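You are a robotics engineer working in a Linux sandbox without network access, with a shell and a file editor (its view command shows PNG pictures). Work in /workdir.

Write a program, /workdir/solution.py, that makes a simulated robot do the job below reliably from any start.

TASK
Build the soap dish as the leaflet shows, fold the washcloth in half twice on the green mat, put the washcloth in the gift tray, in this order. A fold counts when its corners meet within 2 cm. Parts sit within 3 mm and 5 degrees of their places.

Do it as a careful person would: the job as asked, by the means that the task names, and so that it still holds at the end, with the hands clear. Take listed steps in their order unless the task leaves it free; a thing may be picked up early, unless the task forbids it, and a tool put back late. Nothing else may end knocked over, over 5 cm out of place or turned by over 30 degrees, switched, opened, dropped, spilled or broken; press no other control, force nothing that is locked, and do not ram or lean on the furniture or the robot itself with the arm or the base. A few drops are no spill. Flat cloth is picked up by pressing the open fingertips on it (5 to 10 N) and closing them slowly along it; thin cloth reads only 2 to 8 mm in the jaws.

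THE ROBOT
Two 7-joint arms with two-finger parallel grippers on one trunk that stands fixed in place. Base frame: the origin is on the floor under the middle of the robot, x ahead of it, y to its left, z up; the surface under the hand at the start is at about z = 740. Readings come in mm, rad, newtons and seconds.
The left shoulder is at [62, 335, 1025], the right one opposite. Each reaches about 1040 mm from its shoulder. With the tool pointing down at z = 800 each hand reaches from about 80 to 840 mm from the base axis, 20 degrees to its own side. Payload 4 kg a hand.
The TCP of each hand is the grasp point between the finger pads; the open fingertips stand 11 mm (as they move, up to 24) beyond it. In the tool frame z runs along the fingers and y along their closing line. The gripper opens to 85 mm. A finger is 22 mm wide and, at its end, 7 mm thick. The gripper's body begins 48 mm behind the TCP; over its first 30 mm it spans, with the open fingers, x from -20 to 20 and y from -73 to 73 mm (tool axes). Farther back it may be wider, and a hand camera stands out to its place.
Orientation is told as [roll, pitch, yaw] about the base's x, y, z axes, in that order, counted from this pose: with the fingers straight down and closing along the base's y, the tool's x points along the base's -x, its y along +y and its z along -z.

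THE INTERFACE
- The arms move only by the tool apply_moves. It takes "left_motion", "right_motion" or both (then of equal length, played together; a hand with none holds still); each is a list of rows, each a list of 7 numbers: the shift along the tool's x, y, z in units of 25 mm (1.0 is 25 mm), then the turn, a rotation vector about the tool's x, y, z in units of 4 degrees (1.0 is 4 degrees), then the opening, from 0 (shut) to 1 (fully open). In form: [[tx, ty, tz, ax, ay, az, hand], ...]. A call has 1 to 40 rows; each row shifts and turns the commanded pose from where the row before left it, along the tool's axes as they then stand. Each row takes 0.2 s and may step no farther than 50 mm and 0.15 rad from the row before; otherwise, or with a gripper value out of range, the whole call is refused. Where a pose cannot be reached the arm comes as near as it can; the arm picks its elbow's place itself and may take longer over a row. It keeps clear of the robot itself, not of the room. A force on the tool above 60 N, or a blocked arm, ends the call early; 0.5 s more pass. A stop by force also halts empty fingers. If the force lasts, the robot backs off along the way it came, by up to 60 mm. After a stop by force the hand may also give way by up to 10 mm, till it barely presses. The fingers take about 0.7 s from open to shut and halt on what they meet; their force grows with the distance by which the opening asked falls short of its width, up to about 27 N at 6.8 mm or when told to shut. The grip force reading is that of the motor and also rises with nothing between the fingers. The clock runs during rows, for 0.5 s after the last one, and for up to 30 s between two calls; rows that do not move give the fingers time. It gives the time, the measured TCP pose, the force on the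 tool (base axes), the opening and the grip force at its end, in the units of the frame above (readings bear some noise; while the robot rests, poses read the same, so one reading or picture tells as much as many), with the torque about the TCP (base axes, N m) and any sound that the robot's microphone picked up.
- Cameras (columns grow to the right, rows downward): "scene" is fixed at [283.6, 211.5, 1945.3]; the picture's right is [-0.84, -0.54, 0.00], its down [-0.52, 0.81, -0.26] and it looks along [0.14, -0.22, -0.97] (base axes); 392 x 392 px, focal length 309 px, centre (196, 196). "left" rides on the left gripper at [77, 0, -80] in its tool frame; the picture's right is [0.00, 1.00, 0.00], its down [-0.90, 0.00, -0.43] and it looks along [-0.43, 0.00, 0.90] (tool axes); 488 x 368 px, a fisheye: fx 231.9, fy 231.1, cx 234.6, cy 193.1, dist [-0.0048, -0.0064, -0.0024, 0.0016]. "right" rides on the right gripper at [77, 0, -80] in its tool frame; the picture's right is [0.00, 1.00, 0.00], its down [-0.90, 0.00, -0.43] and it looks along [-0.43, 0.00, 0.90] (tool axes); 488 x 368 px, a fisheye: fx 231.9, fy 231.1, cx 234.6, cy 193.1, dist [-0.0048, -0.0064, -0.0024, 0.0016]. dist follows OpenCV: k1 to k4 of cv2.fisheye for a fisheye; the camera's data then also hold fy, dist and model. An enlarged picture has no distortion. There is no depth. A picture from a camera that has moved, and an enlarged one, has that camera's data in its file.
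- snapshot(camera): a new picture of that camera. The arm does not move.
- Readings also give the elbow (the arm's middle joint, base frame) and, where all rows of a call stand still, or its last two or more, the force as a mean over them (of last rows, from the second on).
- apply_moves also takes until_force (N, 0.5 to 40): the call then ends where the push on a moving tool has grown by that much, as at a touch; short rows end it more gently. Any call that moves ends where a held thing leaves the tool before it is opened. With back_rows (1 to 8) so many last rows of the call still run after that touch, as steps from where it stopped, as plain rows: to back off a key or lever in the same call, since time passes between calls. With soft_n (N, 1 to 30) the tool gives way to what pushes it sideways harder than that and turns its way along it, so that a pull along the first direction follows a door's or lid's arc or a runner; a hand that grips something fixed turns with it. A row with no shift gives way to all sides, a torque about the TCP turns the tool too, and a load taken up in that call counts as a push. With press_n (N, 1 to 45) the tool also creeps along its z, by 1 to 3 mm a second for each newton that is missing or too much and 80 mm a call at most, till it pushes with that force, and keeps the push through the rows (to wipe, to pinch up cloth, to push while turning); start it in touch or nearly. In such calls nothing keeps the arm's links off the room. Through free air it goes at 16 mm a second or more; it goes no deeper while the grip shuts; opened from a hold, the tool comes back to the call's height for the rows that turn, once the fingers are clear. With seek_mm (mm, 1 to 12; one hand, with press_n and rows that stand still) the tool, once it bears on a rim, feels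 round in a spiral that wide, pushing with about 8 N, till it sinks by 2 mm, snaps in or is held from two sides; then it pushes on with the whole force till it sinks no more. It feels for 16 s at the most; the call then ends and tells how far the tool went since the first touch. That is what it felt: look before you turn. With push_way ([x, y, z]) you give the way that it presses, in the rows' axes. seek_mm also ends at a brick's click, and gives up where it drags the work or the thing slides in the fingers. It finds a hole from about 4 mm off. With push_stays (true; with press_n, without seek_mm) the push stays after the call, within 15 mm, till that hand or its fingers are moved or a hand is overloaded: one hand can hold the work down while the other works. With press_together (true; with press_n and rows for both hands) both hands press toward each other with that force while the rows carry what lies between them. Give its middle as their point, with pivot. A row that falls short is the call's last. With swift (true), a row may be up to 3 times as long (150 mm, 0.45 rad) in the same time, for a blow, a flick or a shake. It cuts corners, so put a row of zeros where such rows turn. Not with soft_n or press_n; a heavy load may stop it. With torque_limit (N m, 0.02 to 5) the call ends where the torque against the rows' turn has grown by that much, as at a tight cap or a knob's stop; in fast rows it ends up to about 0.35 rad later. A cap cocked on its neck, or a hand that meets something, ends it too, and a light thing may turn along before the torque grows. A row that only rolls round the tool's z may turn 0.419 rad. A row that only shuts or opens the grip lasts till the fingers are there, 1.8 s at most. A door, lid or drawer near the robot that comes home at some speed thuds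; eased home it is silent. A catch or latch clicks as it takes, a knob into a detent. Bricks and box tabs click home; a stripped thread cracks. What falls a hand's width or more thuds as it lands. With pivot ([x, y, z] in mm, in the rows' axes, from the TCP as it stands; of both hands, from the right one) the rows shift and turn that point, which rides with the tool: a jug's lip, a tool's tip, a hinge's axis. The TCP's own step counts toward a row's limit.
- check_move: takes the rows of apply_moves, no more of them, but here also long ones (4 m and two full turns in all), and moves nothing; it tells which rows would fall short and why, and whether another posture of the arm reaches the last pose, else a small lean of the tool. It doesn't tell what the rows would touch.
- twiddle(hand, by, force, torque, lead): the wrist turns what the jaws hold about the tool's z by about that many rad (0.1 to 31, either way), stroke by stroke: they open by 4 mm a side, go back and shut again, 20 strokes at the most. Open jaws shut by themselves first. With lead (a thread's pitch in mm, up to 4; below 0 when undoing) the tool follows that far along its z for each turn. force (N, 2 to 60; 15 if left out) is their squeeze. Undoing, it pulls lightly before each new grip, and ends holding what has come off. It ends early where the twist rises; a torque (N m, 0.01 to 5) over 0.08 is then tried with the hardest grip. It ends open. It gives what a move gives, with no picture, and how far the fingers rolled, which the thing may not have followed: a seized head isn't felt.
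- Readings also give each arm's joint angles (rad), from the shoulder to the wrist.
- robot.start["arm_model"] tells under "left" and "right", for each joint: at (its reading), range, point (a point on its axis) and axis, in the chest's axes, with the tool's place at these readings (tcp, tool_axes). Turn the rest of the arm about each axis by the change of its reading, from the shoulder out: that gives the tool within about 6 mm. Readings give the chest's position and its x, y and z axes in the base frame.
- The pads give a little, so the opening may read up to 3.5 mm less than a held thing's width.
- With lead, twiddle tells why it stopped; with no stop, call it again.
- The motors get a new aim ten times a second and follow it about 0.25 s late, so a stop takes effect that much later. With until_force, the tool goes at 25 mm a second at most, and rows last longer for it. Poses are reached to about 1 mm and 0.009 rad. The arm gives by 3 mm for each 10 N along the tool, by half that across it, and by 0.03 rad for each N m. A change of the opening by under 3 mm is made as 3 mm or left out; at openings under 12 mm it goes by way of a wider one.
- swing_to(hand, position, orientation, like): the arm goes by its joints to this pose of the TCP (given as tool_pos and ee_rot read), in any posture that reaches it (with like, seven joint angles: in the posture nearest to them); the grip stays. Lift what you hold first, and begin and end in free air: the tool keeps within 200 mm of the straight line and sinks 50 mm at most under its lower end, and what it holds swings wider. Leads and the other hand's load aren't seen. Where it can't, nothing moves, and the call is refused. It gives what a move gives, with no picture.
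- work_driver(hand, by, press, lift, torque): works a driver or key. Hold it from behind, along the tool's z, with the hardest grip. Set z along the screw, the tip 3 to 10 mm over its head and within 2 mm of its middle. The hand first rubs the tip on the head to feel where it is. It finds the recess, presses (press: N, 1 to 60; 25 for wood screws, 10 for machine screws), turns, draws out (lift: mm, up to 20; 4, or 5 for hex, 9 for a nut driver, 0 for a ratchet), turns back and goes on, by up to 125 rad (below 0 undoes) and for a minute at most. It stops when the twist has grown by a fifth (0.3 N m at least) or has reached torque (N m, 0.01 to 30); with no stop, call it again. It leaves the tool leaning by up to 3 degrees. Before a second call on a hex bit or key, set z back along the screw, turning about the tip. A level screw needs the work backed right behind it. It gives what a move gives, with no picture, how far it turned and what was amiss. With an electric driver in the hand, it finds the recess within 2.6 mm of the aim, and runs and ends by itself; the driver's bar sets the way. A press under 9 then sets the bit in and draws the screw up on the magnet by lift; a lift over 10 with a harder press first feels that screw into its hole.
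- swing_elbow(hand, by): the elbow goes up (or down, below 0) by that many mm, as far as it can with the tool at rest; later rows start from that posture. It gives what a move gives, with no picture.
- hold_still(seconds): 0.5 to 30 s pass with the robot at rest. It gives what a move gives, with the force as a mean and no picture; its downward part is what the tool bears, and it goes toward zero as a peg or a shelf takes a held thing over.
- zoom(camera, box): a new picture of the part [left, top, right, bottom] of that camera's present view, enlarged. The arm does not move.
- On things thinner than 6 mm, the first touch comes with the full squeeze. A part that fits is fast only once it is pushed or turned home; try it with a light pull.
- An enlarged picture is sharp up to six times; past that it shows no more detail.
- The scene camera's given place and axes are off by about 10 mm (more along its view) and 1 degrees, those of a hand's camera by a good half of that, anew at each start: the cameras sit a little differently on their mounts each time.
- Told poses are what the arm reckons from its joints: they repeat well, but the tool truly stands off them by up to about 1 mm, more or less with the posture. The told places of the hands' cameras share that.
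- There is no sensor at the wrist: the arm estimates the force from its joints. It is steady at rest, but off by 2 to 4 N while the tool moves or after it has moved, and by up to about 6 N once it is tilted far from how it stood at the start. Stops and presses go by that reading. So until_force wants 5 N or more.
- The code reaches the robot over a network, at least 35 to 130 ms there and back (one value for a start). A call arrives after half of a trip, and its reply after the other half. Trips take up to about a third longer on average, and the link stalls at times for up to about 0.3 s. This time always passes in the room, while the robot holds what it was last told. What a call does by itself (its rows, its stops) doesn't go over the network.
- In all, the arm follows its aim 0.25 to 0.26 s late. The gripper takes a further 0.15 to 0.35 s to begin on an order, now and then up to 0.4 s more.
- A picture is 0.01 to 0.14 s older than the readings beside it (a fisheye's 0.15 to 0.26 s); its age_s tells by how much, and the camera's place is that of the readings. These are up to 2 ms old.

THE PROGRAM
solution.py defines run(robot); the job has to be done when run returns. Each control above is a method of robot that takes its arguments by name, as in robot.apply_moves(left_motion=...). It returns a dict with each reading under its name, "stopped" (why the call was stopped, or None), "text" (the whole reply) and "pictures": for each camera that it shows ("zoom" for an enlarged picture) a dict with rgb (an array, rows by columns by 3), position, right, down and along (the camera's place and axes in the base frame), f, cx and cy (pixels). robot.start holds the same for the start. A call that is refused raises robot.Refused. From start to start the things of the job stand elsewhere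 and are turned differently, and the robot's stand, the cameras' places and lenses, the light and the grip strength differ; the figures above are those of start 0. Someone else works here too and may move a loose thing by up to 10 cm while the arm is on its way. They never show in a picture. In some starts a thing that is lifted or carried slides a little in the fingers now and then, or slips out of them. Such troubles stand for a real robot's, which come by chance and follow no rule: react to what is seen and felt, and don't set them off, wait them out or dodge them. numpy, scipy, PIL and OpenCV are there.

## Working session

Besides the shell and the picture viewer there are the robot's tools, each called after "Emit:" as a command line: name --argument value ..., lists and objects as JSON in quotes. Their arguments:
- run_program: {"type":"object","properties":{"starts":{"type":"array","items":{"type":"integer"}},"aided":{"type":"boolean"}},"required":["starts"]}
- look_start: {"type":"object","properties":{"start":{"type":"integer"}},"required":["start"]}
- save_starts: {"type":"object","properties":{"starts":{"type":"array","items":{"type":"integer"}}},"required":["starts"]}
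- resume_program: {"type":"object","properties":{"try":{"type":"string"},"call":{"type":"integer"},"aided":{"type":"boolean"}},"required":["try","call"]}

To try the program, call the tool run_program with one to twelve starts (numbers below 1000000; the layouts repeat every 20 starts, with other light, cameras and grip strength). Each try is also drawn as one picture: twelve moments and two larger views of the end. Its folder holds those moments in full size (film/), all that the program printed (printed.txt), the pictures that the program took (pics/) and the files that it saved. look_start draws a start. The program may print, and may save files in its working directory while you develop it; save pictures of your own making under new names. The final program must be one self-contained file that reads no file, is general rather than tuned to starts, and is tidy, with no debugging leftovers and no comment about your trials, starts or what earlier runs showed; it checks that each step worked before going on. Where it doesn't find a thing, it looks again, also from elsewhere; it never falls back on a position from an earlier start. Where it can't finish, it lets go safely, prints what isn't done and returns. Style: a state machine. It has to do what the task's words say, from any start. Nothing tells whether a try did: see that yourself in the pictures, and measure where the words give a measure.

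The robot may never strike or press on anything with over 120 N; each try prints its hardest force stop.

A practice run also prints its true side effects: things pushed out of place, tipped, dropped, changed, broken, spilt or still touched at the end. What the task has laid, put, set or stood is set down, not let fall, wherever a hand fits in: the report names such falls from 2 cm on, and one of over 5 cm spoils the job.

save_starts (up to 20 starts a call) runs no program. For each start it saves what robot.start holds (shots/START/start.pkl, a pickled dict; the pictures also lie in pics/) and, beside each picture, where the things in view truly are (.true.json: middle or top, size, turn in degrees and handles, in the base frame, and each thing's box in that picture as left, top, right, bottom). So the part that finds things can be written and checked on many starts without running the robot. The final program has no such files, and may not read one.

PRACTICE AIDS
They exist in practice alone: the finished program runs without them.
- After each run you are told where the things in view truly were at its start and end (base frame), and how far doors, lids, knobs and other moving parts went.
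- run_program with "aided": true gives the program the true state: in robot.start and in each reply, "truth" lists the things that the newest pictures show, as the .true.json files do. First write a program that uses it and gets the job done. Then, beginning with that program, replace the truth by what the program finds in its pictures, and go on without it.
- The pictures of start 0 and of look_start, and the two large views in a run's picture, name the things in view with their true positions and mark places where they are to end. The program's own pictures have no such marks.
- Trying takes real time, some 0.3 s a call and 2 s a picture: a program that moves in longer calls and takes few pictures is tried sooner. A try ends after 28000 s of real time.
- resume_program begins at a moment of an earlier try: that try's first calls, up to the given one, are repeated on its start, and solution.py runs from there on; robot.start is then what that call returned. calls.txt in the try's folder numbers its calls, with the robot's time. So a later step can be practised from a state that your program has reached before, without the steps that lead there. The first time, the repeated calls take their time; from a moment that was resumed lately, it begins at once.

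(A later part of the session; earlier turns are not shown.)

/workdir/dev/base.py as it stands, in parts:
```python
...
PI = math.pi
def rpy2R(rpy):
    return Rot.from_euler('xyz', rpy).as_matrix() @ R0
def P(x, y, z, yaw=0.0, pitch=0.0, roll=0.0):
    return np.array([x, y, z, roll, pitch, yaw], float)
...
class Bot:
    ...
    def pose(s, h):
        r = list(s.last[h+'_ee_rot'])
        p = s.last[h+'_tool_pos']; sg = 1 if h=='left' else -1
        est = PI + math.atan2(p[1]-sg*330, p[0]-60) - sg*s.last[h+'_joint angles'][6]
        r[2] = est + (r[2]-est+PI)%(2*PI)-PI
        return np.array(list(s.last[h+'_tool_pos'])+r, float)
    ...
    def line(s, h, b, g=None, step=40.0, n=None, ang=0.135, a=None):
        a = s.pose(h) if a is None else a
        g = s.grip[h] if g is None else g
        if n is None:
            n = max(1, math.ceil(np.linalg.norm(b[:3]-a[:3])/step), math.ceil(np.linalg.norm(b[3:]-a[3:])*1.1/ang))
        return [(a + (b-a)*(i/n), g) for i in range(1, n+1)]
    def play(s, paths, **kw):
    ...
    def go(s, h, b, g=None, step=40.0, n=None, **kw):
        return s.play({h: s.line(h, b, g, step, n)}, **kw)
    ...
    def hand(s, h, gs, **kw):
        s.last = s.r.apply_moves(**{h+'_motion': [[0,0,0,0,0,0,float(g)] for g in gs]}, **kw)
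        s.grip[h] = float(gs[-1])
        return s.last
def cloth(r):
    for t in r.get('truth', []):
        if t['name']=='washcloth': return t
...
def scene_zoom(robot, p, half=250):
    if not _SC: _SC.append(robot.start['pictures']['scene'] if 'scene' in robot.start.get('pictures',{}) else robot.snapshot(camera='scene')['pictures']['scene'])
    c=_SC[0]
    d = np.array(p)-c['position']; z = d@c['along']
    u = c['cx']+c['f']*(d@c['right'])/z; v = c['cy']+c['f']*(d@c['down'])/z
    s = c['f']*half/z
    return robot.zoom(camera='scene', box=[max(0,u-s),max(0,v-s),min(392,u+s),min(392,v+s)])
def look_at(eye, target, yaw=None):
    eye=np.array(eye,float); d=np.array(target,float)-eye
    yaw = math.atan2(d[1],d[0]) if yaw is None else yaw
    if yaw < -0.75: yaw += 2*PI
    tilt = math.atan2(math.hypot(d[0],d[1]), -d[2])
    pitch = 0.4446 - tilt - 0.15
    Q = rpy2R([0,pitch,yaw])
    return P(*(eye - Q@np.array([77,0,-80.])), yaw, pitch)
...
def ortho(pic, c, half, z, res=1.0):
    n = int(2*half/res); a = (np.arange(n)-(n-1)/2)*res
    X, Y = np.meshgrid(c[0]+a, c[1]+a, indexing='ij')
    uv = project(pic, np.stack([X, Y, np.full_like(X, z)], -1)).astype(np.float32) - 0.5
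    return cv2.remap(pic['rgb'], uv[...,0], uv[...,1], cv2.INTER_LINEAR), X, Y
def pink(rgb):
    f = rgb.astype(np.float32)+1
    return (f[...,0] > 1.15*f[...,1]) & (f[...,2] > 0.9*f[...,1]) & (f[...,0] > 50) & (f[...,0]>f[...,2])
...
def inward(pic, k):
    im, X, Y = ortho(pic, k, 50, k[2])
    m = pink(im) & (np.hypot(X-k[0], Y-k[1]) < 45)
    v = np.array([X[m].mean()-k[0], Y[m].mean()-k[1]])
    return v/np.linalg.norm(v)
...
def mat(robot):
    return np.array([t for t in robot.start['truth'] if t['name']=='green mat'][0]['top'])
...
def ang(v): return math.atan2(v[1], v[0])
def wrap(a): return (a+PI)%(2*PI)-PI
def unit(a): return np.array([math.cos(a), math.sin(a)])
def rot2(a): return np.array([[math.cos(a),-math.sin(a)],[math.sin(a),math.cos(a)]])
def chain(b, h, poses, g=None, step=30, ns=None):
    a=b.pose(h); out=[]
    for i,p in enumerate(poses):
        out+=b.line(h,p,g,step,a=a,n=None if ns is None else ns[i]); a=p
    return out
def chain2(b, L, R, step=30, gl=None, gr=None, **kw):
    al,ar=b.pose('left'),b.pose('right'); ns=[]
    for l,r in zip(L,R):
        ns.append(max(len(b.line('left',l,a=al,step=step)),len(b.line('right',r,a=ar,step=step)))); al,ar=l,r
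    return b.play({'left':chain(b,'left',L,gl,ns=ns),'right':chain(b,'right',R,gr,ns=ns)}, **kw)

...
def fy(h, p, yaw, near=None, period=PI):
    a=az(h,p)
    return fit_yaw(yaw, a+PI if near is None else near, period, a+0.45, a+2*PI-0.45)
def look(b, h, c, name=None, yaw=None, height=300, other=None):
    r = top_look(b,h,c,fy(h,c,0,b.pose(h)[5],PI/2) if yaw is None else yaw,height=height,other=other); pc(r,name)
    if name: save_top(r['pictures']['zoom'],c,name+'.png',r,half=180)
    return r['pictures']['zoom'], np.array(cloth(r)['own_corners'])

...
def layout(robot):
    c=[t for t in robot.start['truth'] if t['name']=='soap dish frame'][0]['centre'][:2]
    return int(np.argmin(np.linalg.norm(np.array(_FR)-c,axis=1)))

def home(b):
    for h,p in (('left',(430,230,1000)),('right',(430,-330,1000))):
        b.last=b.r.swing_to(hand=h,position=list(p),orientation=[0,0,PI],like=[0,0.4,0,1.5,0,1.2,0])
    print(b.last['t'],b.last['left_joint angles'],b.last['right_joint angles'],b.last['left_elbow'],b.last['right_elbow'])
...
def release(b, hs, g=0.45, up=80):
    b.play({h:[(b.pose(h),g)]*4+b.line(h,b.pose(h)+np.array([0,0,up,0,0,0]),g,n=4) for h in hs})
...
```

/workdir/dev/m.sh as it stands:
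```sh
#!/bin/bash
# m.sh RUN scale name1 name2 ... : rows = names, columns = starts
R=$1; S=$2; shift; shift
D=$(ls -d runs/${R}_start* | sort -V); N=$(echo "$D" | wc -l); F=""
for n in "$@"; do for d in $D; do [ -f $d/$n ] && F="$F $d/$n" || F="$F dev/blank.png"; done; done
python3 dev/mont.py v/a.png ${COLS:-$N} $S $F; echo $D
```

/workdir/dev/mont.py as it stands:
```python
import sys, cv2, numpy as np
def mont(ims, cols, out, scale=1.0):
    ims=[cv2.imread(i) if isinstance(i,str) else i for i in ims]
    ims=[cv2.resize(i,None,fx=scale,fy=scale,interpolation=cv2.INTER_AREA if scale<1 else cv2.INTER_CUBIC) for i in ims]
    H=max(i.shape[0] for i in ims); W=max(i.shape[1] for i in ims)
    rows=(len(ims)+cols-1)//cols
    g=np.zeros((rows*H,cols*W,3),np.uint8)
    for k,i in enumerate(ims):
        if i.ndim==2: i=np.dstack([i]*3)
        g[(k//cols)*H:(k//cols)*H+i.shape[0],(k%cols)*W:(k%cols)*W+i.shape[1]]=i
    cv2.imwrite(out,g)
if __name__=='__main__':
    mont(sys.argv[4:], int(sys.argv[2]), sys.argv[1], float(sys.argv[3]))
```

View /workdir/v/a.png

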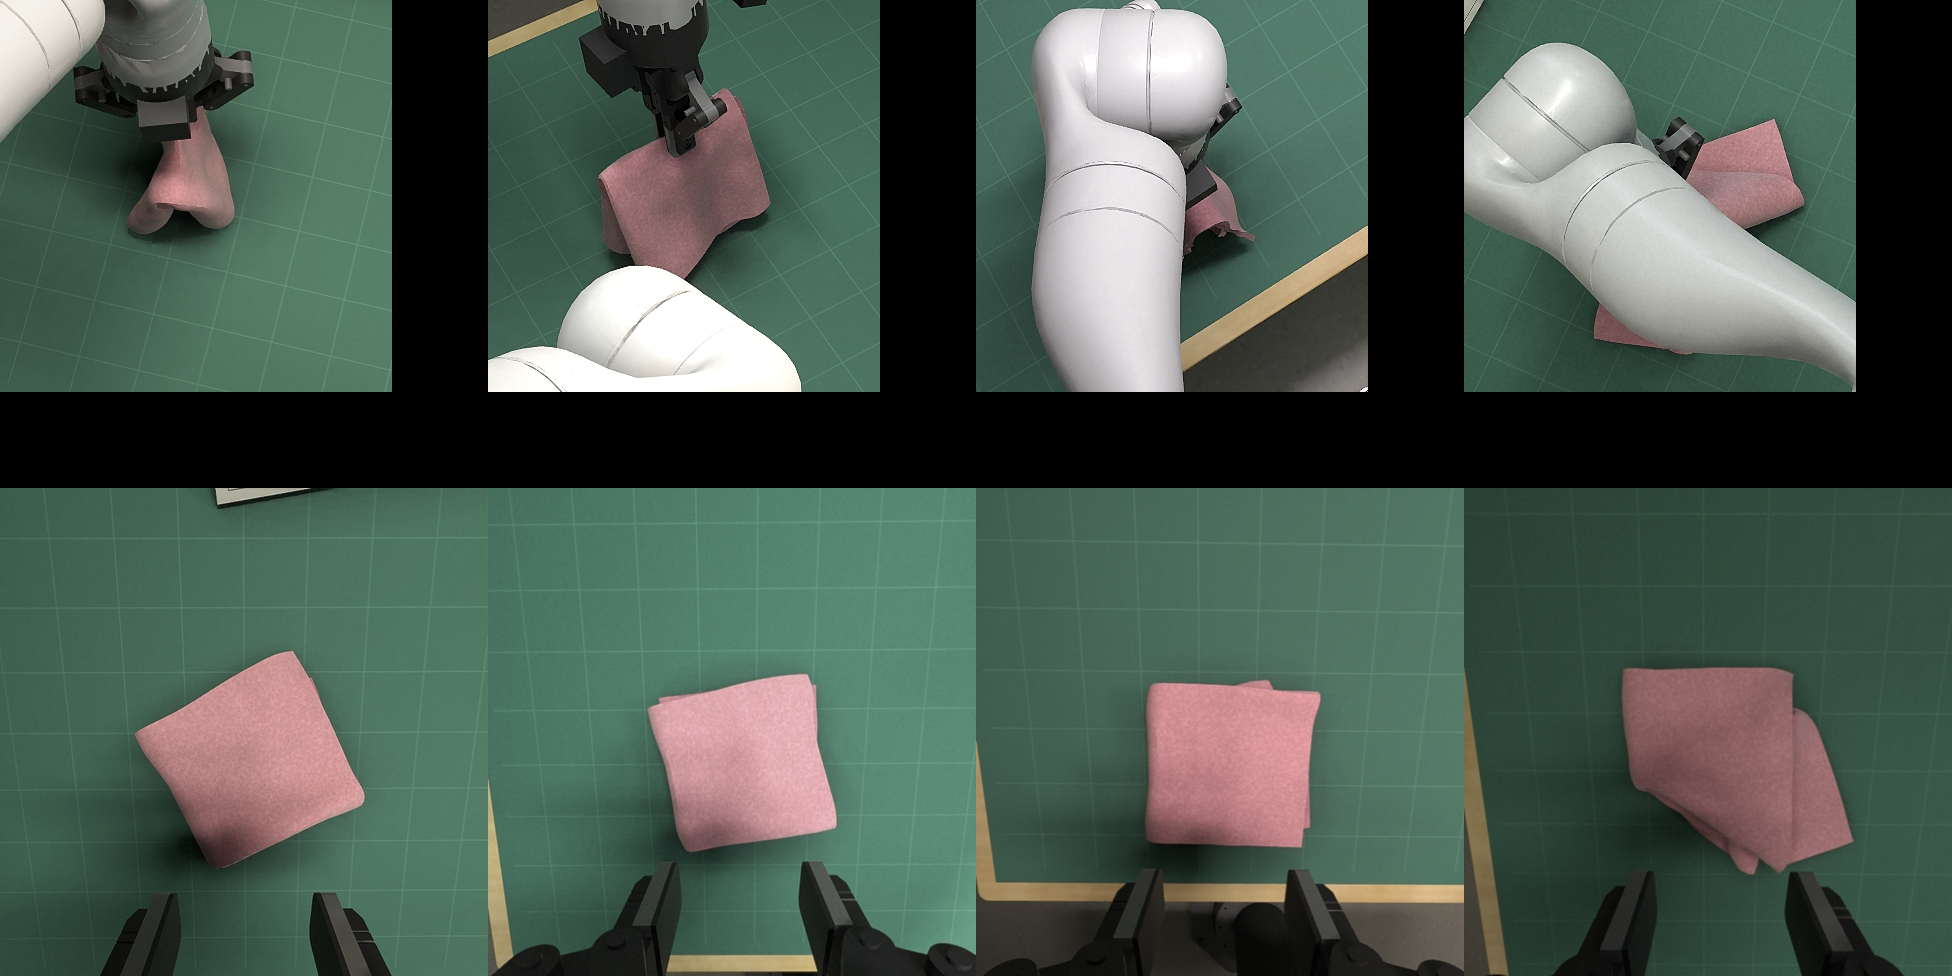

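```bash
cd /workdir; cat >> dev/base.py <<'EOF'
def dz(p,d): return p+np.array([0,0,d,0,0,0])
def pinch(b, poses, opening=0.45, press=7, rows=8, hover=70, anchor=None):
    hs = list(poses)
    n=max(len(b.line(h,dz(poses[h],hover))) for h in hs)
    b.play({h: b.line(h,dz(poses[h],hover),opening,n=n)+b.line(h,dz(poses[h],4),opening,n=3,a=dz(poses[h],hover)) for h in hs})
    for h in hs:
        b.go(h, dz(poses[h],-14), n=3, until_force=6)
    args={}
    for h in hs:
        s=0.0
        if anchor: s=(rpy2R(poses[h][3:])[:2,1]@anchor[h])*(opening*85-5)/2/rows/25
        args[h+'_motion']=[[0,s,0,0,0,0,float(g)] for g in np.linspace(opening,0,rows+1)[1:]]+[[0,0,0,0,0,0,0]]*2
    b.last=r=b.r.apply_moves(**args, press_n=press)
    for h in hs: b.grip[h]=0
    print('  pinch',r['t'],[(r[h+'_tool_pos'][2],r[h+'_width'],r[h+'_gripper_force']) for h in hs])
def spread(b, robot, M):
    c = cloth(robot.start); C=np.array(c['own_corners']); cen=np.array(c['centre'][:2])
    e=C[3,:2]-C[2,:2]; turn=wrap(-PI/2-ang(e)); mid=(C[2,:2]+C[3,:2])/2
    W=np.array([M[0]-195,min(M[1]+200,190)])
    cen2=W+rot2(turn)@(cen-mid)
    yaw=fy('left',cen,ang(e)-PI/2,PI+0.5)
    b.go('left',P(*cen,850,yaw),0.8)
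    b.go('left',P(*cen,775,yaw))
    r=b.go('left',P(*cen,750,yaw),n=5,until_force=6)
    z=b.pose('left')[2]
    r=b.go('left',P(*cen2,z,yaw+turn),step=15,press_n=5)
    b.go('left',P(*cen2,860,yaw+turn))
    pic,C=look(b,'left',cen2,'top0')
    po={}; a_in={}
    for h,k in (('left',C[2]),('right',C[3])):
        inw=inward(pic,k); a_in[h]=ang(inw)
        po[h]=P(*(k[:2]+inw*20),768,fy(h,k,a_in[h]-PI/2))
    pinch(b,po,0.48,anchor={h:unit(a_in[h]) for h in a_in})
    b.r.zoom(camera='left',box=[174,160,294,280])
    yl=po['left'][5]+wrap(-3*PI/4-a_in['left']); yr=po['right'][5]+wrap(3*PI/4-a_in['right'])
    x0=M[0]-365+30; yc=W[1]
    wp=[(W[0]-20,85,850),(W[0]-50,100,1035),(x0-10,103,1035),(x0+10,103,1000),(x0+214,103,790),(x0+222,103,772)]
    r=chain2(b,[P(x,yc+w,z,yl) for x,w,z in wp],[P(x,yc-w,z,yr) for x,w,z in wp],step=28)
    release(b,['left','right'])
    return np.array([x0+125,yc])
def corners_err(C):
    return np.round(np.linalg.norm(C[:,None,:2]-C[None,:,:2],axis=2).max())
def side_look(b,h,k,d,name,dist=150,height=60):
    eye=np.array([*(k[:2]+unit(d)*dist),740+height+70])
    p=look_at(eye,[k[0],k[1],750]); p[5]=fy(h,p,p[5],period=2*PI)
    b.play({h:chain(b,h,[dz(p,60),p],step=45)})
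    r=b.r.zoom(camera=h,box=[234-75,158-60,234+75,158+90])
    cv2.imwrite(name+'.png',cv2.resize(r['pictures']['zoom']['rgb'][::-1,::-1,::-1],(360,360),interpolation=cv2.INTER_AREA))
    b.go(h,dz(p,100))
EOF
cat > dev/e1.py <<'EOF'
def run(robot):
    t0=time.time()
    b = Bot(robot); M=mat(robot); k=layout(robot); V=k%4
    tray=[t for t in robot.start['truth'] if t['name']=='gift tray'][0]
    home(b)
    cen=spread(b,robot,M)
    park=P(400,-250,950,b.pose('right')[5])
    pic,C=look(b,'left',cen,'top1',other=park)
    if cloth(b.r.zoom(camera='left',box=[100,20,370,290]))['lies_open']<0.95: return
    C=C[:,:2]; cen=C.mean(0)
    ex=((C[2]+C[3])-(C[0]+C[1])); ex/=np.linalg.norm(ex); ey=np.array([-ex[1],ex[0]]); a=ang(ex)
    yl=a+1.5*PI; yr=a+PI/2
    gl=(C[1]+C[2])/2-ey*22; gr=(C[0]+C[3])/2+ey*22
    pinch(b,{'left':P(*gl,768,yl),'right':P(*gr,768,yr)},0.45)
    wp=[(-40,860),(-100,905),(-135,905),(-105,880),(20,795),(60,774)]
    chain2(b,[P(*(gl+ex*d),z,yl) for d,z in wp],[P(*(gr+ex*d),z,yr) for d,z in wp],step=22)
    release(b,['left','right'])
    pic,C=look(b,'left',cen,'top2',other=park)
    C=C[:,:2]; print('FOLD1',C[1]-C[2],C[0]-C[3])
    im,X,Y=ortho(pic,cen,220,748); m=pink(im); cen=np.array([X[m].mean(),Y[m].mean()])
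    ey=(C[1]+C[2]-C[0]-C[3]); ey/=np.linalg.norm(ey); a=ang(ey); ex=unit(a-PI/2)
    mid=C.mean(0); g=cen+ey*((mid-cen)@ey)
    yaw=a+PI/2   # tool y = -ey
    if V<2:
        pinch(b,{'left':P(*g,772,yaw)},0.7 if V==0 else 0.55,press=10 if V==0 else 7,rows=12)
        # roll>0: fingertips toward tool +y = -ey
        ro=0.6 if V==0 else 0.0
        wp=[(0,915,0),(-110,915,ro),(-60,885,ro),(60,800,ro),(100,780,ro)]
        b.play({'left':chain(b,'left',[P(*(g+ey*d),z,yaw,0,r) for d,z,r in wp],step=22)})
        release(b,['left'],0.55); fold=ey; c2=g+ey*45
    else:
        e=g+ey*(133-14)-ex*(0 if V==2 else 20)
        pinch(b,{'left':P(*e,772,yaw)},0.5,anchor={'left':-ey})
        e=b.pose('left')[:2]
        D=266-32-45; L=[]
        ro=0 if V==2 else -0.6
        for t in np.linspace(0,1,13)[1:]:
            d=D*(1-math.cos(PI*t))/2; z=772+85*math.sin(PI*t)+16*t
            L.append(P(*(e-ey*d),z,yaw,0,ro*t))
        b.play({'left':chain(b,'left',L,step=20)})
        b.r.zoom(camera='left',box=[134,110,334,310])
        b.hand('left',[0.5]*4)
        b.r.zoom(camera='left',box=[134,110,334,310])
        b.go('left',L[-1]+np.array([*(-ey*80),0,0,0,0]),step=10)
        release(b,['left'],0.5); fold=ey; c2=g-ey*60
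    pic,C=look(b,'left',c2,'top3')
    print('FOLD2',V,corners_err(C))
    im,X,Y=ortho(pic,c2,220,752); m=pink(im); pts=np.stack([X[m],Y[m]],1); cen=pts.mean(0)
    b.go('left',P(430,330,1000,PI))
    side_look(b,'right',C.mean(0),-PI/2-0.3,'side3')
    # carry
    g=cen+fold*(np.percentile((pts-cen)@fold,99.7)-12)
    yaw=fy('right',g,ang(fold)+PI/2,PI)
    pinch(b,{'right':P(*g,776,yaw)},0.6,anchor={'right':-fold})
    g=b.pose('right')[:2]
    T=np.array(tray['top'][:2]); ta=math.radians(tray['yaw']); ta=ang(fold)+(ta-ang(fold)+PI/2)%PI-PI/2; td=unit(ta); y2=yaw+ta-ang(fold)
    L=[P(*(g-fold*50),850,yaw),P(*(g-fold*90),915,yaw),P(*(T-td*70),925,y2),P(*(T-td*50),885,y2),P(*(T+td*45),800,y2),P(*(T+td*60),782,y2)]
    b.play({'right':chain(b,'right',L[:3],step=25)})
    scene_zoom(robot,L[2][:3]-[0,0,60],130)
    b.play({'right':chain(b,'right',L[3:],step=15)})
    release(b,['right'],0.6)
    pic,C=look(b,'right',T,'top4',height=260)
    print('TRAY',V,corners_err(C),'real',time.time()-t0)
EOF
cat dev/base.py dev/e1.py > solution.py
```

```text
(no output)
```

Emit:
run_program --starts '[0,1,2,3,4,5,6,7]' --aided true

```text
start 0: the program ran to its end; ended at 130 s after 47 calls; force stops 0; side effects: none; picture: runs/010_start0/film.png
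truly, at the start (base frame, mm): soap dish frame middle [432.0, -258.0, 748.0], turned -102.0 degrees; wooden slat middle [583.0, -214.0, 754.0], turned -177.0 degrees; wooden slat middle [585.0, -252.0, 754.0], turned -177.0 degrees; wooden slat middle [587.0, -290.0, 754.0], turned -177.0 degrees; wooden slat middle [589.0, -328.0, 754.0], turned -177.0 degrees; wooden slat middle [591.0, -366.0, 754.0], turned -177.0 degrees; wooden slat middle [592.0, -404.0, 754.0], turned -177.0 degrees; violet soap bar middle [681.0, -305.0, 757.0], turned -87.0 degrees; washcloth middle [547.0, 248.0, 758.0], its own corners [[599.0, 202.0, 743.0], [500.0, 245.0, 743.0], [451.0, 346.0, 752.0], [683.0, 275.0, 745.0]], 44% lying open; green mat top [734.0, -80.0, 740.0], turned 90.0 degrees; gift tray top [634.0, -307.0, 745.0], turned -87.0 degrees; gift tray middle [634.0, -307.0, 752.0], turned -87.0 degrees; wing nut middle [661.0, -650.0, 758.0], turned -180.0 degrees
truly, at the end (base frame, mm): soap dish frame middle [432.0, -258.0, 748.0], turned -102.0 degrees; wooden slat middle [584.0, -213.0, 754.0], turned -176.0 degrees; wooden slat middle [581.0, -235.0, 754.0], turned -160.0 degrees; wooden slat middle [581.0, -297.0, 751.0], turned 162.0 degrees; wooden slat middle [589.0, -328.0, 754.0], turned -177.0 degrees; wooden slat middle [591.0, -380.0, 751.0], turned -178.0 degrees; wooden slat middle [592.0, -404.0, 754.0], turned -177.0 degrees; violet soap bar middle [693.0, -309.0, 757.0], turned -97.0 degrees; washcloth middle [627.0, -307.0, 772.0], its own corners [[547.0, -339.0, 784.0], [571.0, -335.0, 766.0], [562.0, -363.0, 752.0], [561.0, -369.0, 774.0]], 25% lying open; green mat top [734.0, -80.0, 740.0], turned 90.0 degrees; gift tray top [634.0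, -307.0, 745.0], turned -87.0 degrees; gift tray middle [634.0, -307.0, 752.0], turned -87.0 degrees; wing nut middle [661.0, -650.0, 758.0], turned -180.0 degrees; leaflet middle [915.0, -109.0, 873.0], turned -92.0 degrees; wing nut middle [661.0, -700.0, 758.0], turned -180.0 degrees; short wall middle [809.0, -650.0, 773.0], turned -180.0 degrees
16.0 [0.253, 0.229, -0.012, 1.752, 0.005, 1.162, -0.267] [-0.216, 0.213, -0.255, 1.784, 0.056, 1.154, -0.056] [154.1, 311.1, 1434.9] [144.2, -354.0, 1436.0]
  cloth top0 [[456, 55, 743], [451, 167, 743], [513, 270, 750], [574, 27, 745]] open 0.46 top 796.0
  pinch 35.6 [(767.4, 4.3, 8.8), (766.7, 4.3, 27.3)]
  cloth top1 [[380, -15, 748], [380, 251, 743], [638, 242, 743], [638, 0, 743]] open 0.99 top 754.0
  pinch 61.3 [(767.7, 4.3, 26.7), (767.5, 4.3, 27.2)]
  cloth top2 [[439, -13, 756], [436, 246, 749], [444, 252, 746], [443, -8, 747]] open 0.52 top 768.0
FOLD1 [-8. -6.] [-4. -5.]
  pinch 86.1 [(770.6, 9.9, 27.1)]
  cloth top3 [[424, 107, 766], [437, 111, 743], [434, 94, 743], [436, 88, 761]] open 0.27 top 776.0
FOLD2 0 23.0
  pinch 113.4 [(775.8, 7.6, 19.6)]
  cloth top4 [[547, -339, 784], [571, -335, 766], [562, -363, 752], [561, -369, 774]] open 0.25 top 809.0
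TRAY 0 35.0 real 346.28056621551514

start 1: the program ran to its end; ended at 44 s after 19 calls; force stops 0; side effects: none; picture: runs/010_start1/film.png
truly, at the start (base frame, mm): soap dish frame middle [333.0, -227.0, 748.0], turned -94.0 degrees; wooden slat middle [530.0, -197.0, 754.0], turned 168.0 degrees; wooden slat middle [522.0, -235.0, 754.0], turned 168.0 degrees; wooden slat middle [515.0, -272.0, 754.0], turned 168.0 degrees; wooden slat middle [507.0, -309.0, 754.0], turned 168.0 degrees; wooden slat middle [500.0, -346.0, 754.0], turned 168.0 degrees; wooden slat middle [492.0, -384.0, 754.0], turned 168.0 degrees; violet soap bar middle [602.0, -309.0, 757.0], turned -102.0 degrees; washcloth middle [467.0, 223.0, 758.0], its own corners [[523.0, 183.0, 743.0], [420.0, 212.0, 743.0], [359.0, 307.0, 748.0], [596.0, 271.0, 744.0]], 44% lying open; green mat top [634.0, -80.0, 740.0], turned 90.0 degrees; gift tray top [556.0, -300.0, 745.0], turned -102.0 degrees; gift tray middle [556.0, -300.0, 752.0], turned -102.0 degrees; leaflet middle [845.0, -6.0, 873.0], turned -86.0 degrees; wing nut middle [561.0, -650.0, 758.0], turned -180.0 degrees; short wall middle [709.0, -650.0, 773.0], turned -180.0 degrees
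truly, at the end (base frame, mm): soap dish frame middle [333.0, -227.0, 748.0], turned -94.0 degrees; wooden slat middle [530.0, -197.0, 754.0], turned 168.0 degrees; wooden slat middle [522.0, -235.0, 754.0], turned 168.0 degrees; wooden slat middle [515.0, -272.0, 754.0], turned 168.0 degrees; wooden slat middle [507.0, -309.0, 754.0], turned 168.0 degrees; wooden slat middle [500.0, -346.0, 754.0], turned 168.0 degrees; wooden slat middle [492.0, -384.0, 754.0], turned 168.0 degrees; violet soap bar middle [602.0, -309.0, 757.0], turned -102.0 degrees; washcloth middle [372.0, 125.0, 755.0], its own corners [[354.0, 54.0, 743.0], [350.0, 157.0, 743.0], [415.0, 267.0, 743.0], [469.0, 23.0, 743.0]], 47% lying open; green mat top [634.0, -80.0, 740.0], turned 90.0 degrees; gift tray top [556.0, -300.0, 745.0], turned -102.0 degrees; gift tray middle [556.0, -300.0, 752.0], turned -102.0 degrees
17.2 [0.255, 0.229, -0.01, 1.751, 0.007, 1.164, -0.267] [-0.243, 0.211, -0.291, 1.785, 0.068, 1.152, -0.07] [153.9, 310.9, 1435.0] [143.1, -355.8, 1436.8]
  cloth top0 [[354, 54, 743], [350, 157, 743], [406, 268, 750], [475, 29, 744]] open 0.47 top 797.0
  pinch 37.5 [(767.8, 0.0, 18.6), (767.3, 6.5, 8.1)]
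  !! stopped in row 3 (left hand): the held thing left the tool; the commanded pose is now the measured one
  cloth top1 [[354, 54, 743], [350, 157, 743], [415, 267, 743], [469, 23, 743]] open 0.47 top 797.0

start 2: the program ran to its end; ended at 48 s after 19 calls; force stops 0; side effects: none; picture: runs/010_start2/film.png
truly, at the start (base frame, mm): soap dish frame middle [411.0, -317.0, 748.0], turned -86.0 degrees; wooden slat middle [729.0, -369.0, 754.0], turned 88.0 degrees; wooden slat middle [691.0, -368.0, 754.0], turned 88.0 degrees; wooden slat middle [653.0, -366.0, 754.0], turned 88.0 degrees; wooden slat middle [615.0, -365.0, 754.0], turned 88.0 degrees; wooden slat middle [577.0, -364.0, 754.0], turned 88.0 degrees; wooden slat middle [539.0, -363.0, 754.0], turned 88.0 degrees; violet soap bar middle [631.0, -459.0, 757.0], turned 178.0 degrees; washcloth middle [625.0, 111.0, 760.0], its own corners [[663.0, 51.0, 743.0], [581.0, 118.0, 743.0], [564.0, 231.0, 749.0], [749.0, 118.0, 745.0]], 41% lying open; green mat top [734.0, -180.0, 740.0], turned 90.0 degrees; gift tray top [632.0, -412.0, 745.0], turned 178.0 degrees; gift tray middle [632.0, -412.0, 752.0], turned 178.0 degrees; wing nut middle [661.0, -750.0, 758.0], turned -180.0 degrees
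truly, at the end (base frame, mm): soap dish frame middle [411.0, -317.0, 748.0], turned -86.0 degrees; wooden slat middle [729.0, -369.0, 754.0], turned 88.0 degrees; wooden slat middle [691.0, -368.0, 754.0], turned 88.0 degrees; wooden slat middle [653.0, -366.0, 754.0], turned 88.0 degrees; wooden slat middle [615.0, -365.0, 754.0], turned 88.0 degrees; wooden slat middle [577.0, -364.0, 754.0], turned 88.0 degrees; wooden slat middle [539.0, -363.0, 754.0], turned 88.0 degrees; violet soap bar middle [631.0, -459.0, 757.0], turned 178.0 degrees; washcloth middle [515.0, 18.0, 745.0], its own corners [[389.0, -115.0, 748.0], [397.0, 151.0, 743.0], [638.0, 142.0, 743.0], [647.0, -98.0, 743.0]], 94% lying open; green mat top [734.0, -180.0, 740.0], turned 90.0 degrees; gift tray top [632.0, -412.0, 745.0], turned 178.0 degrees; gift tray middle [632.0, -412.0, 752.0], turned 178.0 degrees; leaflet middle [928.0, -89.0, 873.0], turned -81.0 degrees
16.5 [0.253, 0.229, -0.009, 1.751, 0.002, 1.166, -0.267] [-0.204, 0.208, -0.243, 1.787, 0.054, 1.15, -0.052] [154.1, 311.0, 1435.2] [142.1, -352.9, 1437.1]
  cloth top0 [[450, -58, 743], [452, 48, 744], [534, 145, 749], [558, -105, 745]] open 0.48 top 797.0
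  pinch 35.5 [(767.7, 2.8, 32.9), (767.5, 4.0, 33.1)]
  cloth top1 [[389, -115, 748], [397, 151, 743], [638, 142, 743], [647, -98, 743]] open 0.94 top 764.0

start 3: the program ran to its end; ended at 134 s after 51 calls; force stops 0; side effects: none; picture: runs/010_start3/film.png
truly, at the start (base frame, mm): soap dish frame middle [434.0, -207.0, 748.0], turned -100.0 degrees; wooden slat middle [574.0, -157.0, 754.0], turned 178.0 degrees; wooden slat middle [573.0, -195.0, 754.0], turned 178.0 degrees; wooden slat middle [572.0, -233.0, 754.0], turned 178.0 degrees; wooden slat middle [571.0, -271.0, 754.0], turned 178.0 degrees; wooden slat middle [570.0, -309.0, 754.0], turned 178.0 degrees; wooden slat middle [569.0, -347.0, 754.0], turned 178.0 degrees; violet soap bar middle [664.0, -255.0, 757.0], turned -92.0 degrees; washcloth middle [597.0, 313.0, 760.0], its own corners [[641.0, 257.0, 743.0], [552.0, 315.0, 743.0], [521.0, 425.0, 749.0], [722.0, 326.0, 745.0]], 41% lying open; green mat top [734.0, -30.0, 740.0], turned 90.0 degrees; gift tray top [617.0, -253.0, 745.0], turned -92.0 degrees; gift tray middle [617.0, -253.0, 752.0], turned -92.0 degrees; leaflet middle [903.0, 24.0, 873.0], turned -82.0 degrees
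truly, at the end (base frame, mm): soap dish frame middle [434.0, -207.0, 748.0], turned -100.0 degrees; wooden slat middle [574.0, -151.0, 754.0], turned -174.0 degrees; wooden slat middle [548.0, -186.0, 754.0], turned 158.0 degrees; wooden slat middle [565.0, -241.0, 751.0], turned -179.0 degrees; wooden slat middle [570.0, -269.0, 751.0], turned 165.0 degrees; wooden slat middle [570.0, -309.0, 754.0], turned 178.0 degrees; wooden slat middle [569.0, -347.0, 754.0], turned 178.0 degrees; violet soap bar middle [674.0, -279.0, 757.0], turned -82.0 degrees; washcloth middle [604.0, -252.0, 776.0], its own corners [[544.0, -167.0, 756.0], [549.0, -211.0, 755.0], [572.0, -307.0, 798.0], [529.0, -275.0, 763.0]], 23% lying open; green mat top [734.0, -30.0, 740.0], turned 90.0 degrees; gift tray top [618.0, -253.0, 745.0], turned -92.0 degrees; gift tray middle [618.0, -253.0, 752.0], turned -92.0 degrees; wing nut middle [661.0, -600.0, 758.0], turned -180.0 degrees; wing nut middle [661.0, -650.0, 758.0], turned -180.0 degrees; leaflet middle [903.0, 24.0, 873.0], turned -82.0 degrees; short wall middle [809.0, -600.0, 773.0], turned -180.0 degrees
16.7 [0.19, 0.23, -0.086, 1.751, 0.019, 1.162, -0.281] [-0.23, 0.211, -0.272, 1.785, 0.058, 1.154, -0.061] [154.9, 317.1, 1434.0] [143.0, -354.9, 1437.2]
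  cloth top0 [[453, 95, 743], [461, 207, 743], [536, 304, 750], [556, 54, 745]] open 0.47 top 794.0
  pinch 36.7 [(767.5, 4.4, 7.1), (767.2, 4.4, 23.5)]
  cloth top1 [[379, 38, 748], [382, 304, 743], [640, 293, 743], [636, 48, 743]] open 0.99 top 753.0
  pinch 66.9 [(768.0, 4.4, 24.2), (767.5, 4.4, 23.9)]
  cloth top2 [[436, 43, 756], [441, 299, 747], [451, 305, 748], [442, 47, 747]] open 0.51 top 770.0
FOLD1 [-10.  -6.] [-6. -4.]
  pinch 88.4 [(770.0, 5.9, 8.1)]
  !! left hand out of reach, approached as far as the arm can: row 4 (row 4: the arm would meet the other arm; short by 4.0 mm and 0.0 rad)
  cloth top3 [[436, 43, 756], [443, 58, 761], [454, 81, 771], [443, 47, 747]] open 0.28 top 791.0
FOLD2 3 42.0
  pinch 120.0 [(782.2, 3.3, 23.5)]
  cloth top4 [[544, -167, 756], [549, -211, 755], [572, -307, 798], [529, -275, 763]] open 0.23 top 814.0
TRAY 3 143.0 real 326.0760929584503

start 4: the program ran to its end; ended at 52 s after 19 calls; force stops 0; side effects: none; picture: runs/010_start4/film.png
truly, at the start (base frame, mm): soap dish frame middle [507.0, -84.0, 748.0], turned -89.0 degrees; wooden slat middle [628.0, -110.0, 754.0], turned -180.0 degrees; wooden slat middle [628.0, -148.0, 754.0], turned -180.0 degrees; wooden slat middle [628.0, -186.0, 754.0], turned -180.0 degrees; wooden slat middle [628.0, -224.0, 754.0], turned -180.0 degrees; wooden slat middle [628.0, -262.0, 754.0], turned -180.0 degrees; wooden slat middle [628.0, -300.0, 754.0], turned -180.0 degrees; violet soap bar middle [721.0, -205.0, 757.0], turned -90.0 degrees; washcloth middle [626.0, 342.0, 759.0], its own corners [[645.0, 274.0, 743.0], [563.0, 369.0, 744.0], [589.0, 466.0, 743.0], [735.0, 295.0, 744.0]], 37% lying open; green mat top [784.0, 20.0, 740.0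], turned 90.0 degrees; gift tray top [674.0, -205.0, 745.0], turned -90.0 degrees; gift tray middle [674.0, -205.0, 752.0], turned -90.0 degrees
truly, at the end (base frame, mm): soap dish frame middle [507.0, -84.0, 748.0], turned -89.0 degrees; wooden slat middle [628.0, -110.0, 754.0], turned -180.0 degrees; wooden slat middle [628.0, -148.0, 754.0], turned -180.0 degrees; wooden slat middle [628.0, -186.0, 754.0], turned -180.0 degrees; wooden slat middle [628.0, -224.0, 754.0], turned -180.0 degrees; wooden slat middle [628.0, -262.0, 754.0], turned -180.0 degrees; wooden slat middle [628.0, -300.0, 754.0], turned -180.0 degrees; violet soap bar middle [721.0, -205.0, 757.0], turned -90.0 degrees; washcloth middle [562.0, 190.0, 745.0], its own corners [[441.0, 56.0, 746.0], [446.0, 323.0, 743.0], [678.0, 318.0, 743.0], [689.0, 70.0, 743.0]], 91% lying open; green mat top [784.0, 20.0, 740.0], turned 90.0 degrees; gift tray top [674.0, -205.0, 745.0], turned -90.0 degrees; gift tray middle [674.0, -205.0, 752.0], turned -90.0 degrees
17.5 [0.258, 0.229, -0.005, 1.752, 0.003, 1.162, -0.262] [-0.255, 0.218, -0.305, 1.778, 0.07, 1.159, -0.073] [153.1, 311.0, 1434.9] [145.1, -358.0, 1436.1]
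  cloth top0 [[527, 124, 743], [491, 250, 744], [552, 319, 744], [622, 110, 744]] open 0.39 top 791.0
  pinch 36.4 [(767.1, 5.6, 5.0), (767.3, 4.4, 33.0)]
  !! right hand out of reach, approached as far as the arm can: row 40 (row 40: joint 4 at its end (1 is at the shoulder); short by 20.0 mm and 0.0 rad)
  !! right hand out of reach, approached as far as the arm can: row 7 (row 7: joint 4 at its end (1 is at the shoulder); short by 20.0 mm and 0.0 rad)
  cloth top1 [[441, 56, 746], [446, 323, 743], [678, 318, 743], [689, 70, 743]] open 0.91 top 765.0

start 5: the program ran to its end; ended at 131 s after 47 calls; force stops 0; side effects: none; picture: runs/010_start5/film.png
truly, at the start (base frame, mm): soap dish frame middle [434.0, -139.0, 748.0], turned -86.0 degrees; wooden slat middle [681.0, -356.0, 754.0], turned -11.0 degrees; wooden slat middle [688.0, -318.0, 754.0], turned -11.0 degrees; wooden slat middle [695.0, -281.0, 754.0], turned -11.0 degrees; wooden slat middle [702.0, -243.0, 754.0], turned -11.0 degrees; wooden slat middle [709.0, -206.0, 754.0], turned -11.0 degrees; wooden slat middle [716.0, -169.0, 754.0], turned -11.0 degrees; violet soap bar middle [607.0, -245.0, 757.0], turned 79.0 degrees; washcloth middle [510.0, 292.0, 759.0], its own corners [[559.0, 237.0, 743.0], [463.0, 286.0, 743.0], [425.0, 389.0, 750.0], [633.0, 325.0, 745.0]], 43% lying open; green mat top [734.0, -30.0, 740.0], turned 90.0 degrees; gift tray top [654.0, -254.0, 745.0], turned 79.0 degrees; gift tray middle [654.0, -254.0, 752.0], turned 79.0 degrees
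truly, at the end (base frame, mm): soap dish frame middle [434.0, -139.0, 748.0], turned -86.0 degrees; wooden slat middle [681.0, -356.0, 754.0], turned -11.0 degrees; wooden slat middle [688.0, -318.0, 754.0], turned -11.0 degrees; wooden slat middle [695.0, -281.0, 754.0], turned -11.0 degrees; wooden slat middle [702.0, -243.0, 754.0], turned -11.0 degrees; wooden slat middle [709.0, -206.0, 754.0], turned -11.0 degrees; wooden slat middle [716.0, -169.0, 754.0], turned -11.0 degrees; violet soap bar middle [607.0, -245.0, 757.0], turned 79.0 degrees; washcloth middle [498.0, 204.0, 753.0], its own corners [[416.0, 153.0, 763.0], [446.0, 161.0, 743.0], [445.0, 141.0, 743.0], [436.0, 135.0, 747.0]], 28% lying open; green mat top [734.0, -30.0, 740.0], turned 90.0 degrees; gift tray top [654.0, -254.0, 745.0], turned 79.0 degrees; gift tray middle [654.0, -254.0, 752.0], turned 79.0 degrees; wing nut middle [661.0, -600.0, 758.0], turned 180.0 degrees; short wall middle [809.0, -600.0, 773.0], turned 180.0 degrees; wing nut middle [661.0, -650.0, 758.0], turned 180.0 degrees
17.0 [0.253, 0.227, -0.005, 1.754, -0.002, 1.161, -0.257] [-0.204, 0.213, -0.251, 1.784, 0.061, 1.154, -0.066] [153.2, 310.9, 1434.9] [143.8, -353.0, 1436.1]
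  cloth top0 [[446, 99, 743], [455, 209, 744], [534, 327, 748], [573, 72, 745]] open 0.51 top 798.0
  pinch 36.0 [(767.3, 5.3, 3.2), (767.2, 6.5, 5.9)]
  cloth top1 [[379, 36, 748], [377, 302, 743], [636, 292, 743], [636, 48, 743]] open 1.0 top 752.0
  pinch 67.2 [(767.3, 4.9, 18.3), (767.7, 6.1, 3.9)]
  cloth top2 [[438, 38, 756], [435, 295, 751], [443, 297, 746], [444, 40, 745]] open 0.52 top 775.0
FOLD1 [-8. -2.] [-6. -2.]
  pinch 91.5 [(770.7, 9.1, 24.9)]
  cloth top3 [[416, 153, 763], [446, 161, 743], [445, 141, 743], [436, 135, 747]] open 0.28 top 774.0
FOLD2 1 31.0
  !! right hand out of reach, approached as far as the arm can: row 15 (row 15: joint 4 at its end (1 is at the shoulder); short by 7.0 mm and 0.052 rad)
  !! right hand out of reach, approached as far as the arm can: row 1 (row 1: the arm would meet the other arm; short by 31.0 mm and 0.087 rad)
  pinch 117.4 [(846.7, 0.0, 21.2)]
  cloth top4 [[416, 153, 763], [446, 161, 743], [445, 141, 743], [436, 135, 747]] open 0.28 top 774.0
TRAY 1 31.0 real 293.5467109680176

start 6: the program ran to its end; ended at 127 s after 51 calls; force stops 0; side effects: none; picture: runs/010_start6/film.png
truly, at the start (base frame, mm): soap dish frame middle [440.0, -342.0, 748.0], turned -93.0 degrees; wooden slat middle [583.0, -227.0, 754.0], turned -167.0 degrees; wooden slat middle [592.0, -264.0, 754.0], turned -167.0 degrees; wooden slat middle [600.0, -301.0, 754.0], turned -167.0 degrees; wooden slat middle [608.0, -338.0, 754.0], turned -167.0 degrees; wooden slat middle [617.0, -376.0, 754.0], turned -167.0 degrees; wooden slat middle [625.0, -413.0, 754.0], turned -167.0 degrees; violet soap bar middle [695.0, -299.0, 757.0], turned -77.0 degrees; washcloth middle [556.0, 181.0, 759.0], its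 own corners [[615.0, 139.0, 743.0], [512.0, 170.0, 743.0], [454.0, 273.0, 747.0], [681.0, 227.0, 745.0]], 44% lying open; green mat top [734.0, -130.0, 740.0], turned 90.0 degrees; gift tray top [649.0, -310.0, 745.0], turned -77.0 degrees; gift tray middle [649.0, -310.0, 752.0], turned -77.0 degrees
truly, at the end (base frame, mm): soap dish frame middle [440.0, -342.0, 748.0], turned -93.0 degrees; wooden slat middle [582.0, -224.0, 754.0], turned -162.0 degrees; wooden slat middle [583.0, -241.0, 751.0], turned -160.0 degrees; wooden slat middle [595.0, -312.0, 751.0], turned 168.0 degrees; wooden slat middle [608.0, -355.0, 751.0], turned 176.0 degrees; wooden slat middle [617.0, -381.0, 754.0], turned -175.0 degrees; wooden slat middle [625.0, -413.0, 754.0], turned -167.0 degrees; violet soap bar middle [716.0, -302.0, 757.0], turned -97.0 degrees; washcloth middle [641.0, -309.0, 770.0], its own corners [[589.0, -375.0, 748.0], [608.0, -392.0, 764.0], [577.0, -351.0, 787.0], [605.0, -315.0, 760.0]], 23% lying open; green mat top [734.0, -130.0, 740.0], turned 90.0 degrees; gift tray top [649.0, -310.0, 745.0], turned -77.0 degrees; gift tray middle [649.0, -310.0, 752.0], turned -77.0 degrees; wing nut middle [661.0, -700.0, 758.0], turned -180.0 degrees; leaflet middle [955.0, -91.0, 873.0], turned -95.0 degrees
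16.8 [0.223, 0.23, -0.051, 1.751, 0.017, 1.162, -0.279] [-0.192, 0.211, -0.227, 1.782, 0.052, 1.157, -0.052] [154.9, 314.0, 1435.2] [144.0, -351.9, 1435.8]
  cloth top0 [[451, -3, 743], [446, 105, 743], [522, 208, 747], [557, -39, 745]] open 0.47 top 798.0
  pinch 35.8 [(767.9, 3.1, 23.9), (767.0, 4.3, 23.9)]
  cloth top1 [[379, -59, 748], [375, 207, 743], [637, 195, 743], [636, -51, 743]] open 0.99 top 751.0
  pinch 62.0 [(768.0, 4.3, 23.9), (767.5, 4.3, 23.7)]
  cloth top2 [[442, -59, 757], [434, 198, 751], [440, 200, 745], [448, -59, 745]] open 0.5 top 766.0
FOLD1 [-6. -2.] [-6.  0.]
  pinch 83.5 [(770.0, 7.0, 5.8)]
  cloth top3 [[442, -45, 753], [449, -53, 764], [456, -17, 768], [449, -44, 745]] open 0.27 top 790.0
FOLD2 2 37.0
  pinch 114.7 [(775.8, 9.4, 24.0)]
  cloth top4 [[589, -375, 748], [608, -392, 764], [577, -351, 787], [605, -315, 760]] open 0.23 top 829.0
TRAY 2 77.0 real 328.32854676246643

start 7: the program ran to its end; ended at 51 s after 19 calls; force stops 0; side effects: none; picture: runs/010_start7/film.png
truly, at the start (base frame, mm): soap dish frame middle [381.0, -215.0, 748.0], turned 58.0 degrees; wooden slat middle [648.0, -299.0, 754.0], turned -4.0 degrees; wooden slat middle [650.0, -261.0, 754.0], turned -4.0 degrees; wooden slat middle [653.0, -223.0, 754.0], turned -4.0 degrees; wooden slat middle [656.0, -185.0, 754.0], turned -4.0 degrees; wooden slat middle [659.0, -147.0, 754.0], turned -4.0 degrees; wooden slat middle [661.0, -109.0, 754.0], turned -4.0 degrees; violet soap bar middle [562.0, -197.0, 757.0], turned 86.0 degrees; washcloth middle [552.0, 328.0, 760.0], its own corners [[601.0, 277.0, 743.0], [506.0, 330.0, 743.0], [472.0, 438.0, 748.0], [681.0, 342.0, 745.0]], 41% lying open; green mat top [684.0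, 20.0, 740.0], turned 90.0 degrees; gift tray top [609.0, -201.0, 745.0], turned 86.0 degrees; gift tray middle [609.0, -201.0, 752.0], turned 86.0 degrees
truly, at the end (base frame, mm): soap dish frame middle [381.0, -215.0, 748.0], turned 58.0 degrees; wooden slat middle [648.0, -299.0, 754.0], turned -4.0 degrees; wooden slat middle [650.0, -261.0, 754.0], turned -4.0 degrees; wooden slat middle [653.0, -223.0, 754.0], turned -4.0 degrees; wooden slat middle [656.0, -185.0, 754.0], turned -4.0 degrees; wooden slat middle [659.0, -147.0, 754.0], turned -4.0 degrees; wooden slat middle [661.0, -109.0, 754.0], turned -4.0 degrees; violet soap bar middle [562.0, -197.0, 757.0], turned 86.0 degrees; washcloth middle [477.0, 192.0, 744.0], its own corners [[349.0, 56.0, 748.0], [354.0, 323.0, 743.0], [588.0, 326.0, 743.0], [600.0, 70.0, 743.0]], 94% lying open; green mat top [684.0, 20.0, 740.0], turned 90.0 degrees; gift tray top [609.0, -201.0, 745.0], turned 86.0 degrees; gift tray middle [609.0, -201.0, 752.0], turned 86.0 degrees; wing nut middle [611.0, -550.0, 758.0], turned -180.0 degrees
16.9 [0.237, 0.229, -0.026, 1.751, 0.003, 1.164, -0.26] [-0.26, 0.215, -0.311, 1.784, 0.073, 1.154, -0.072] [154.0, 313.0, 1435.0] [144.0, -358.0, 1435.9]
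  cloth top0 [[411, 120, 743], [409, 221, 743], [476, 329, 749], [506, 80, 745]] open 0.45 top 796.0
  pinch 37.3 [(767.5, 5.9, 3.7), (767.5, 6.4, 6.8)]
  cloth top1 [[349, 56, 748], [354, 323, 743], [588, 326, 743], [600, 70, 743]] open 0.94 top 760.0
```

```bash
cd /workdir; dev/m.sh 010 0.62 top1.png top2.png top3.png side3.png top4.png
```

```text
runs/010_start0 runs/010_start1 runs/010_start2 runs/010_start3 runs/010_start4 runs/010_start5 runs/010_start6 runs/010_start7
```

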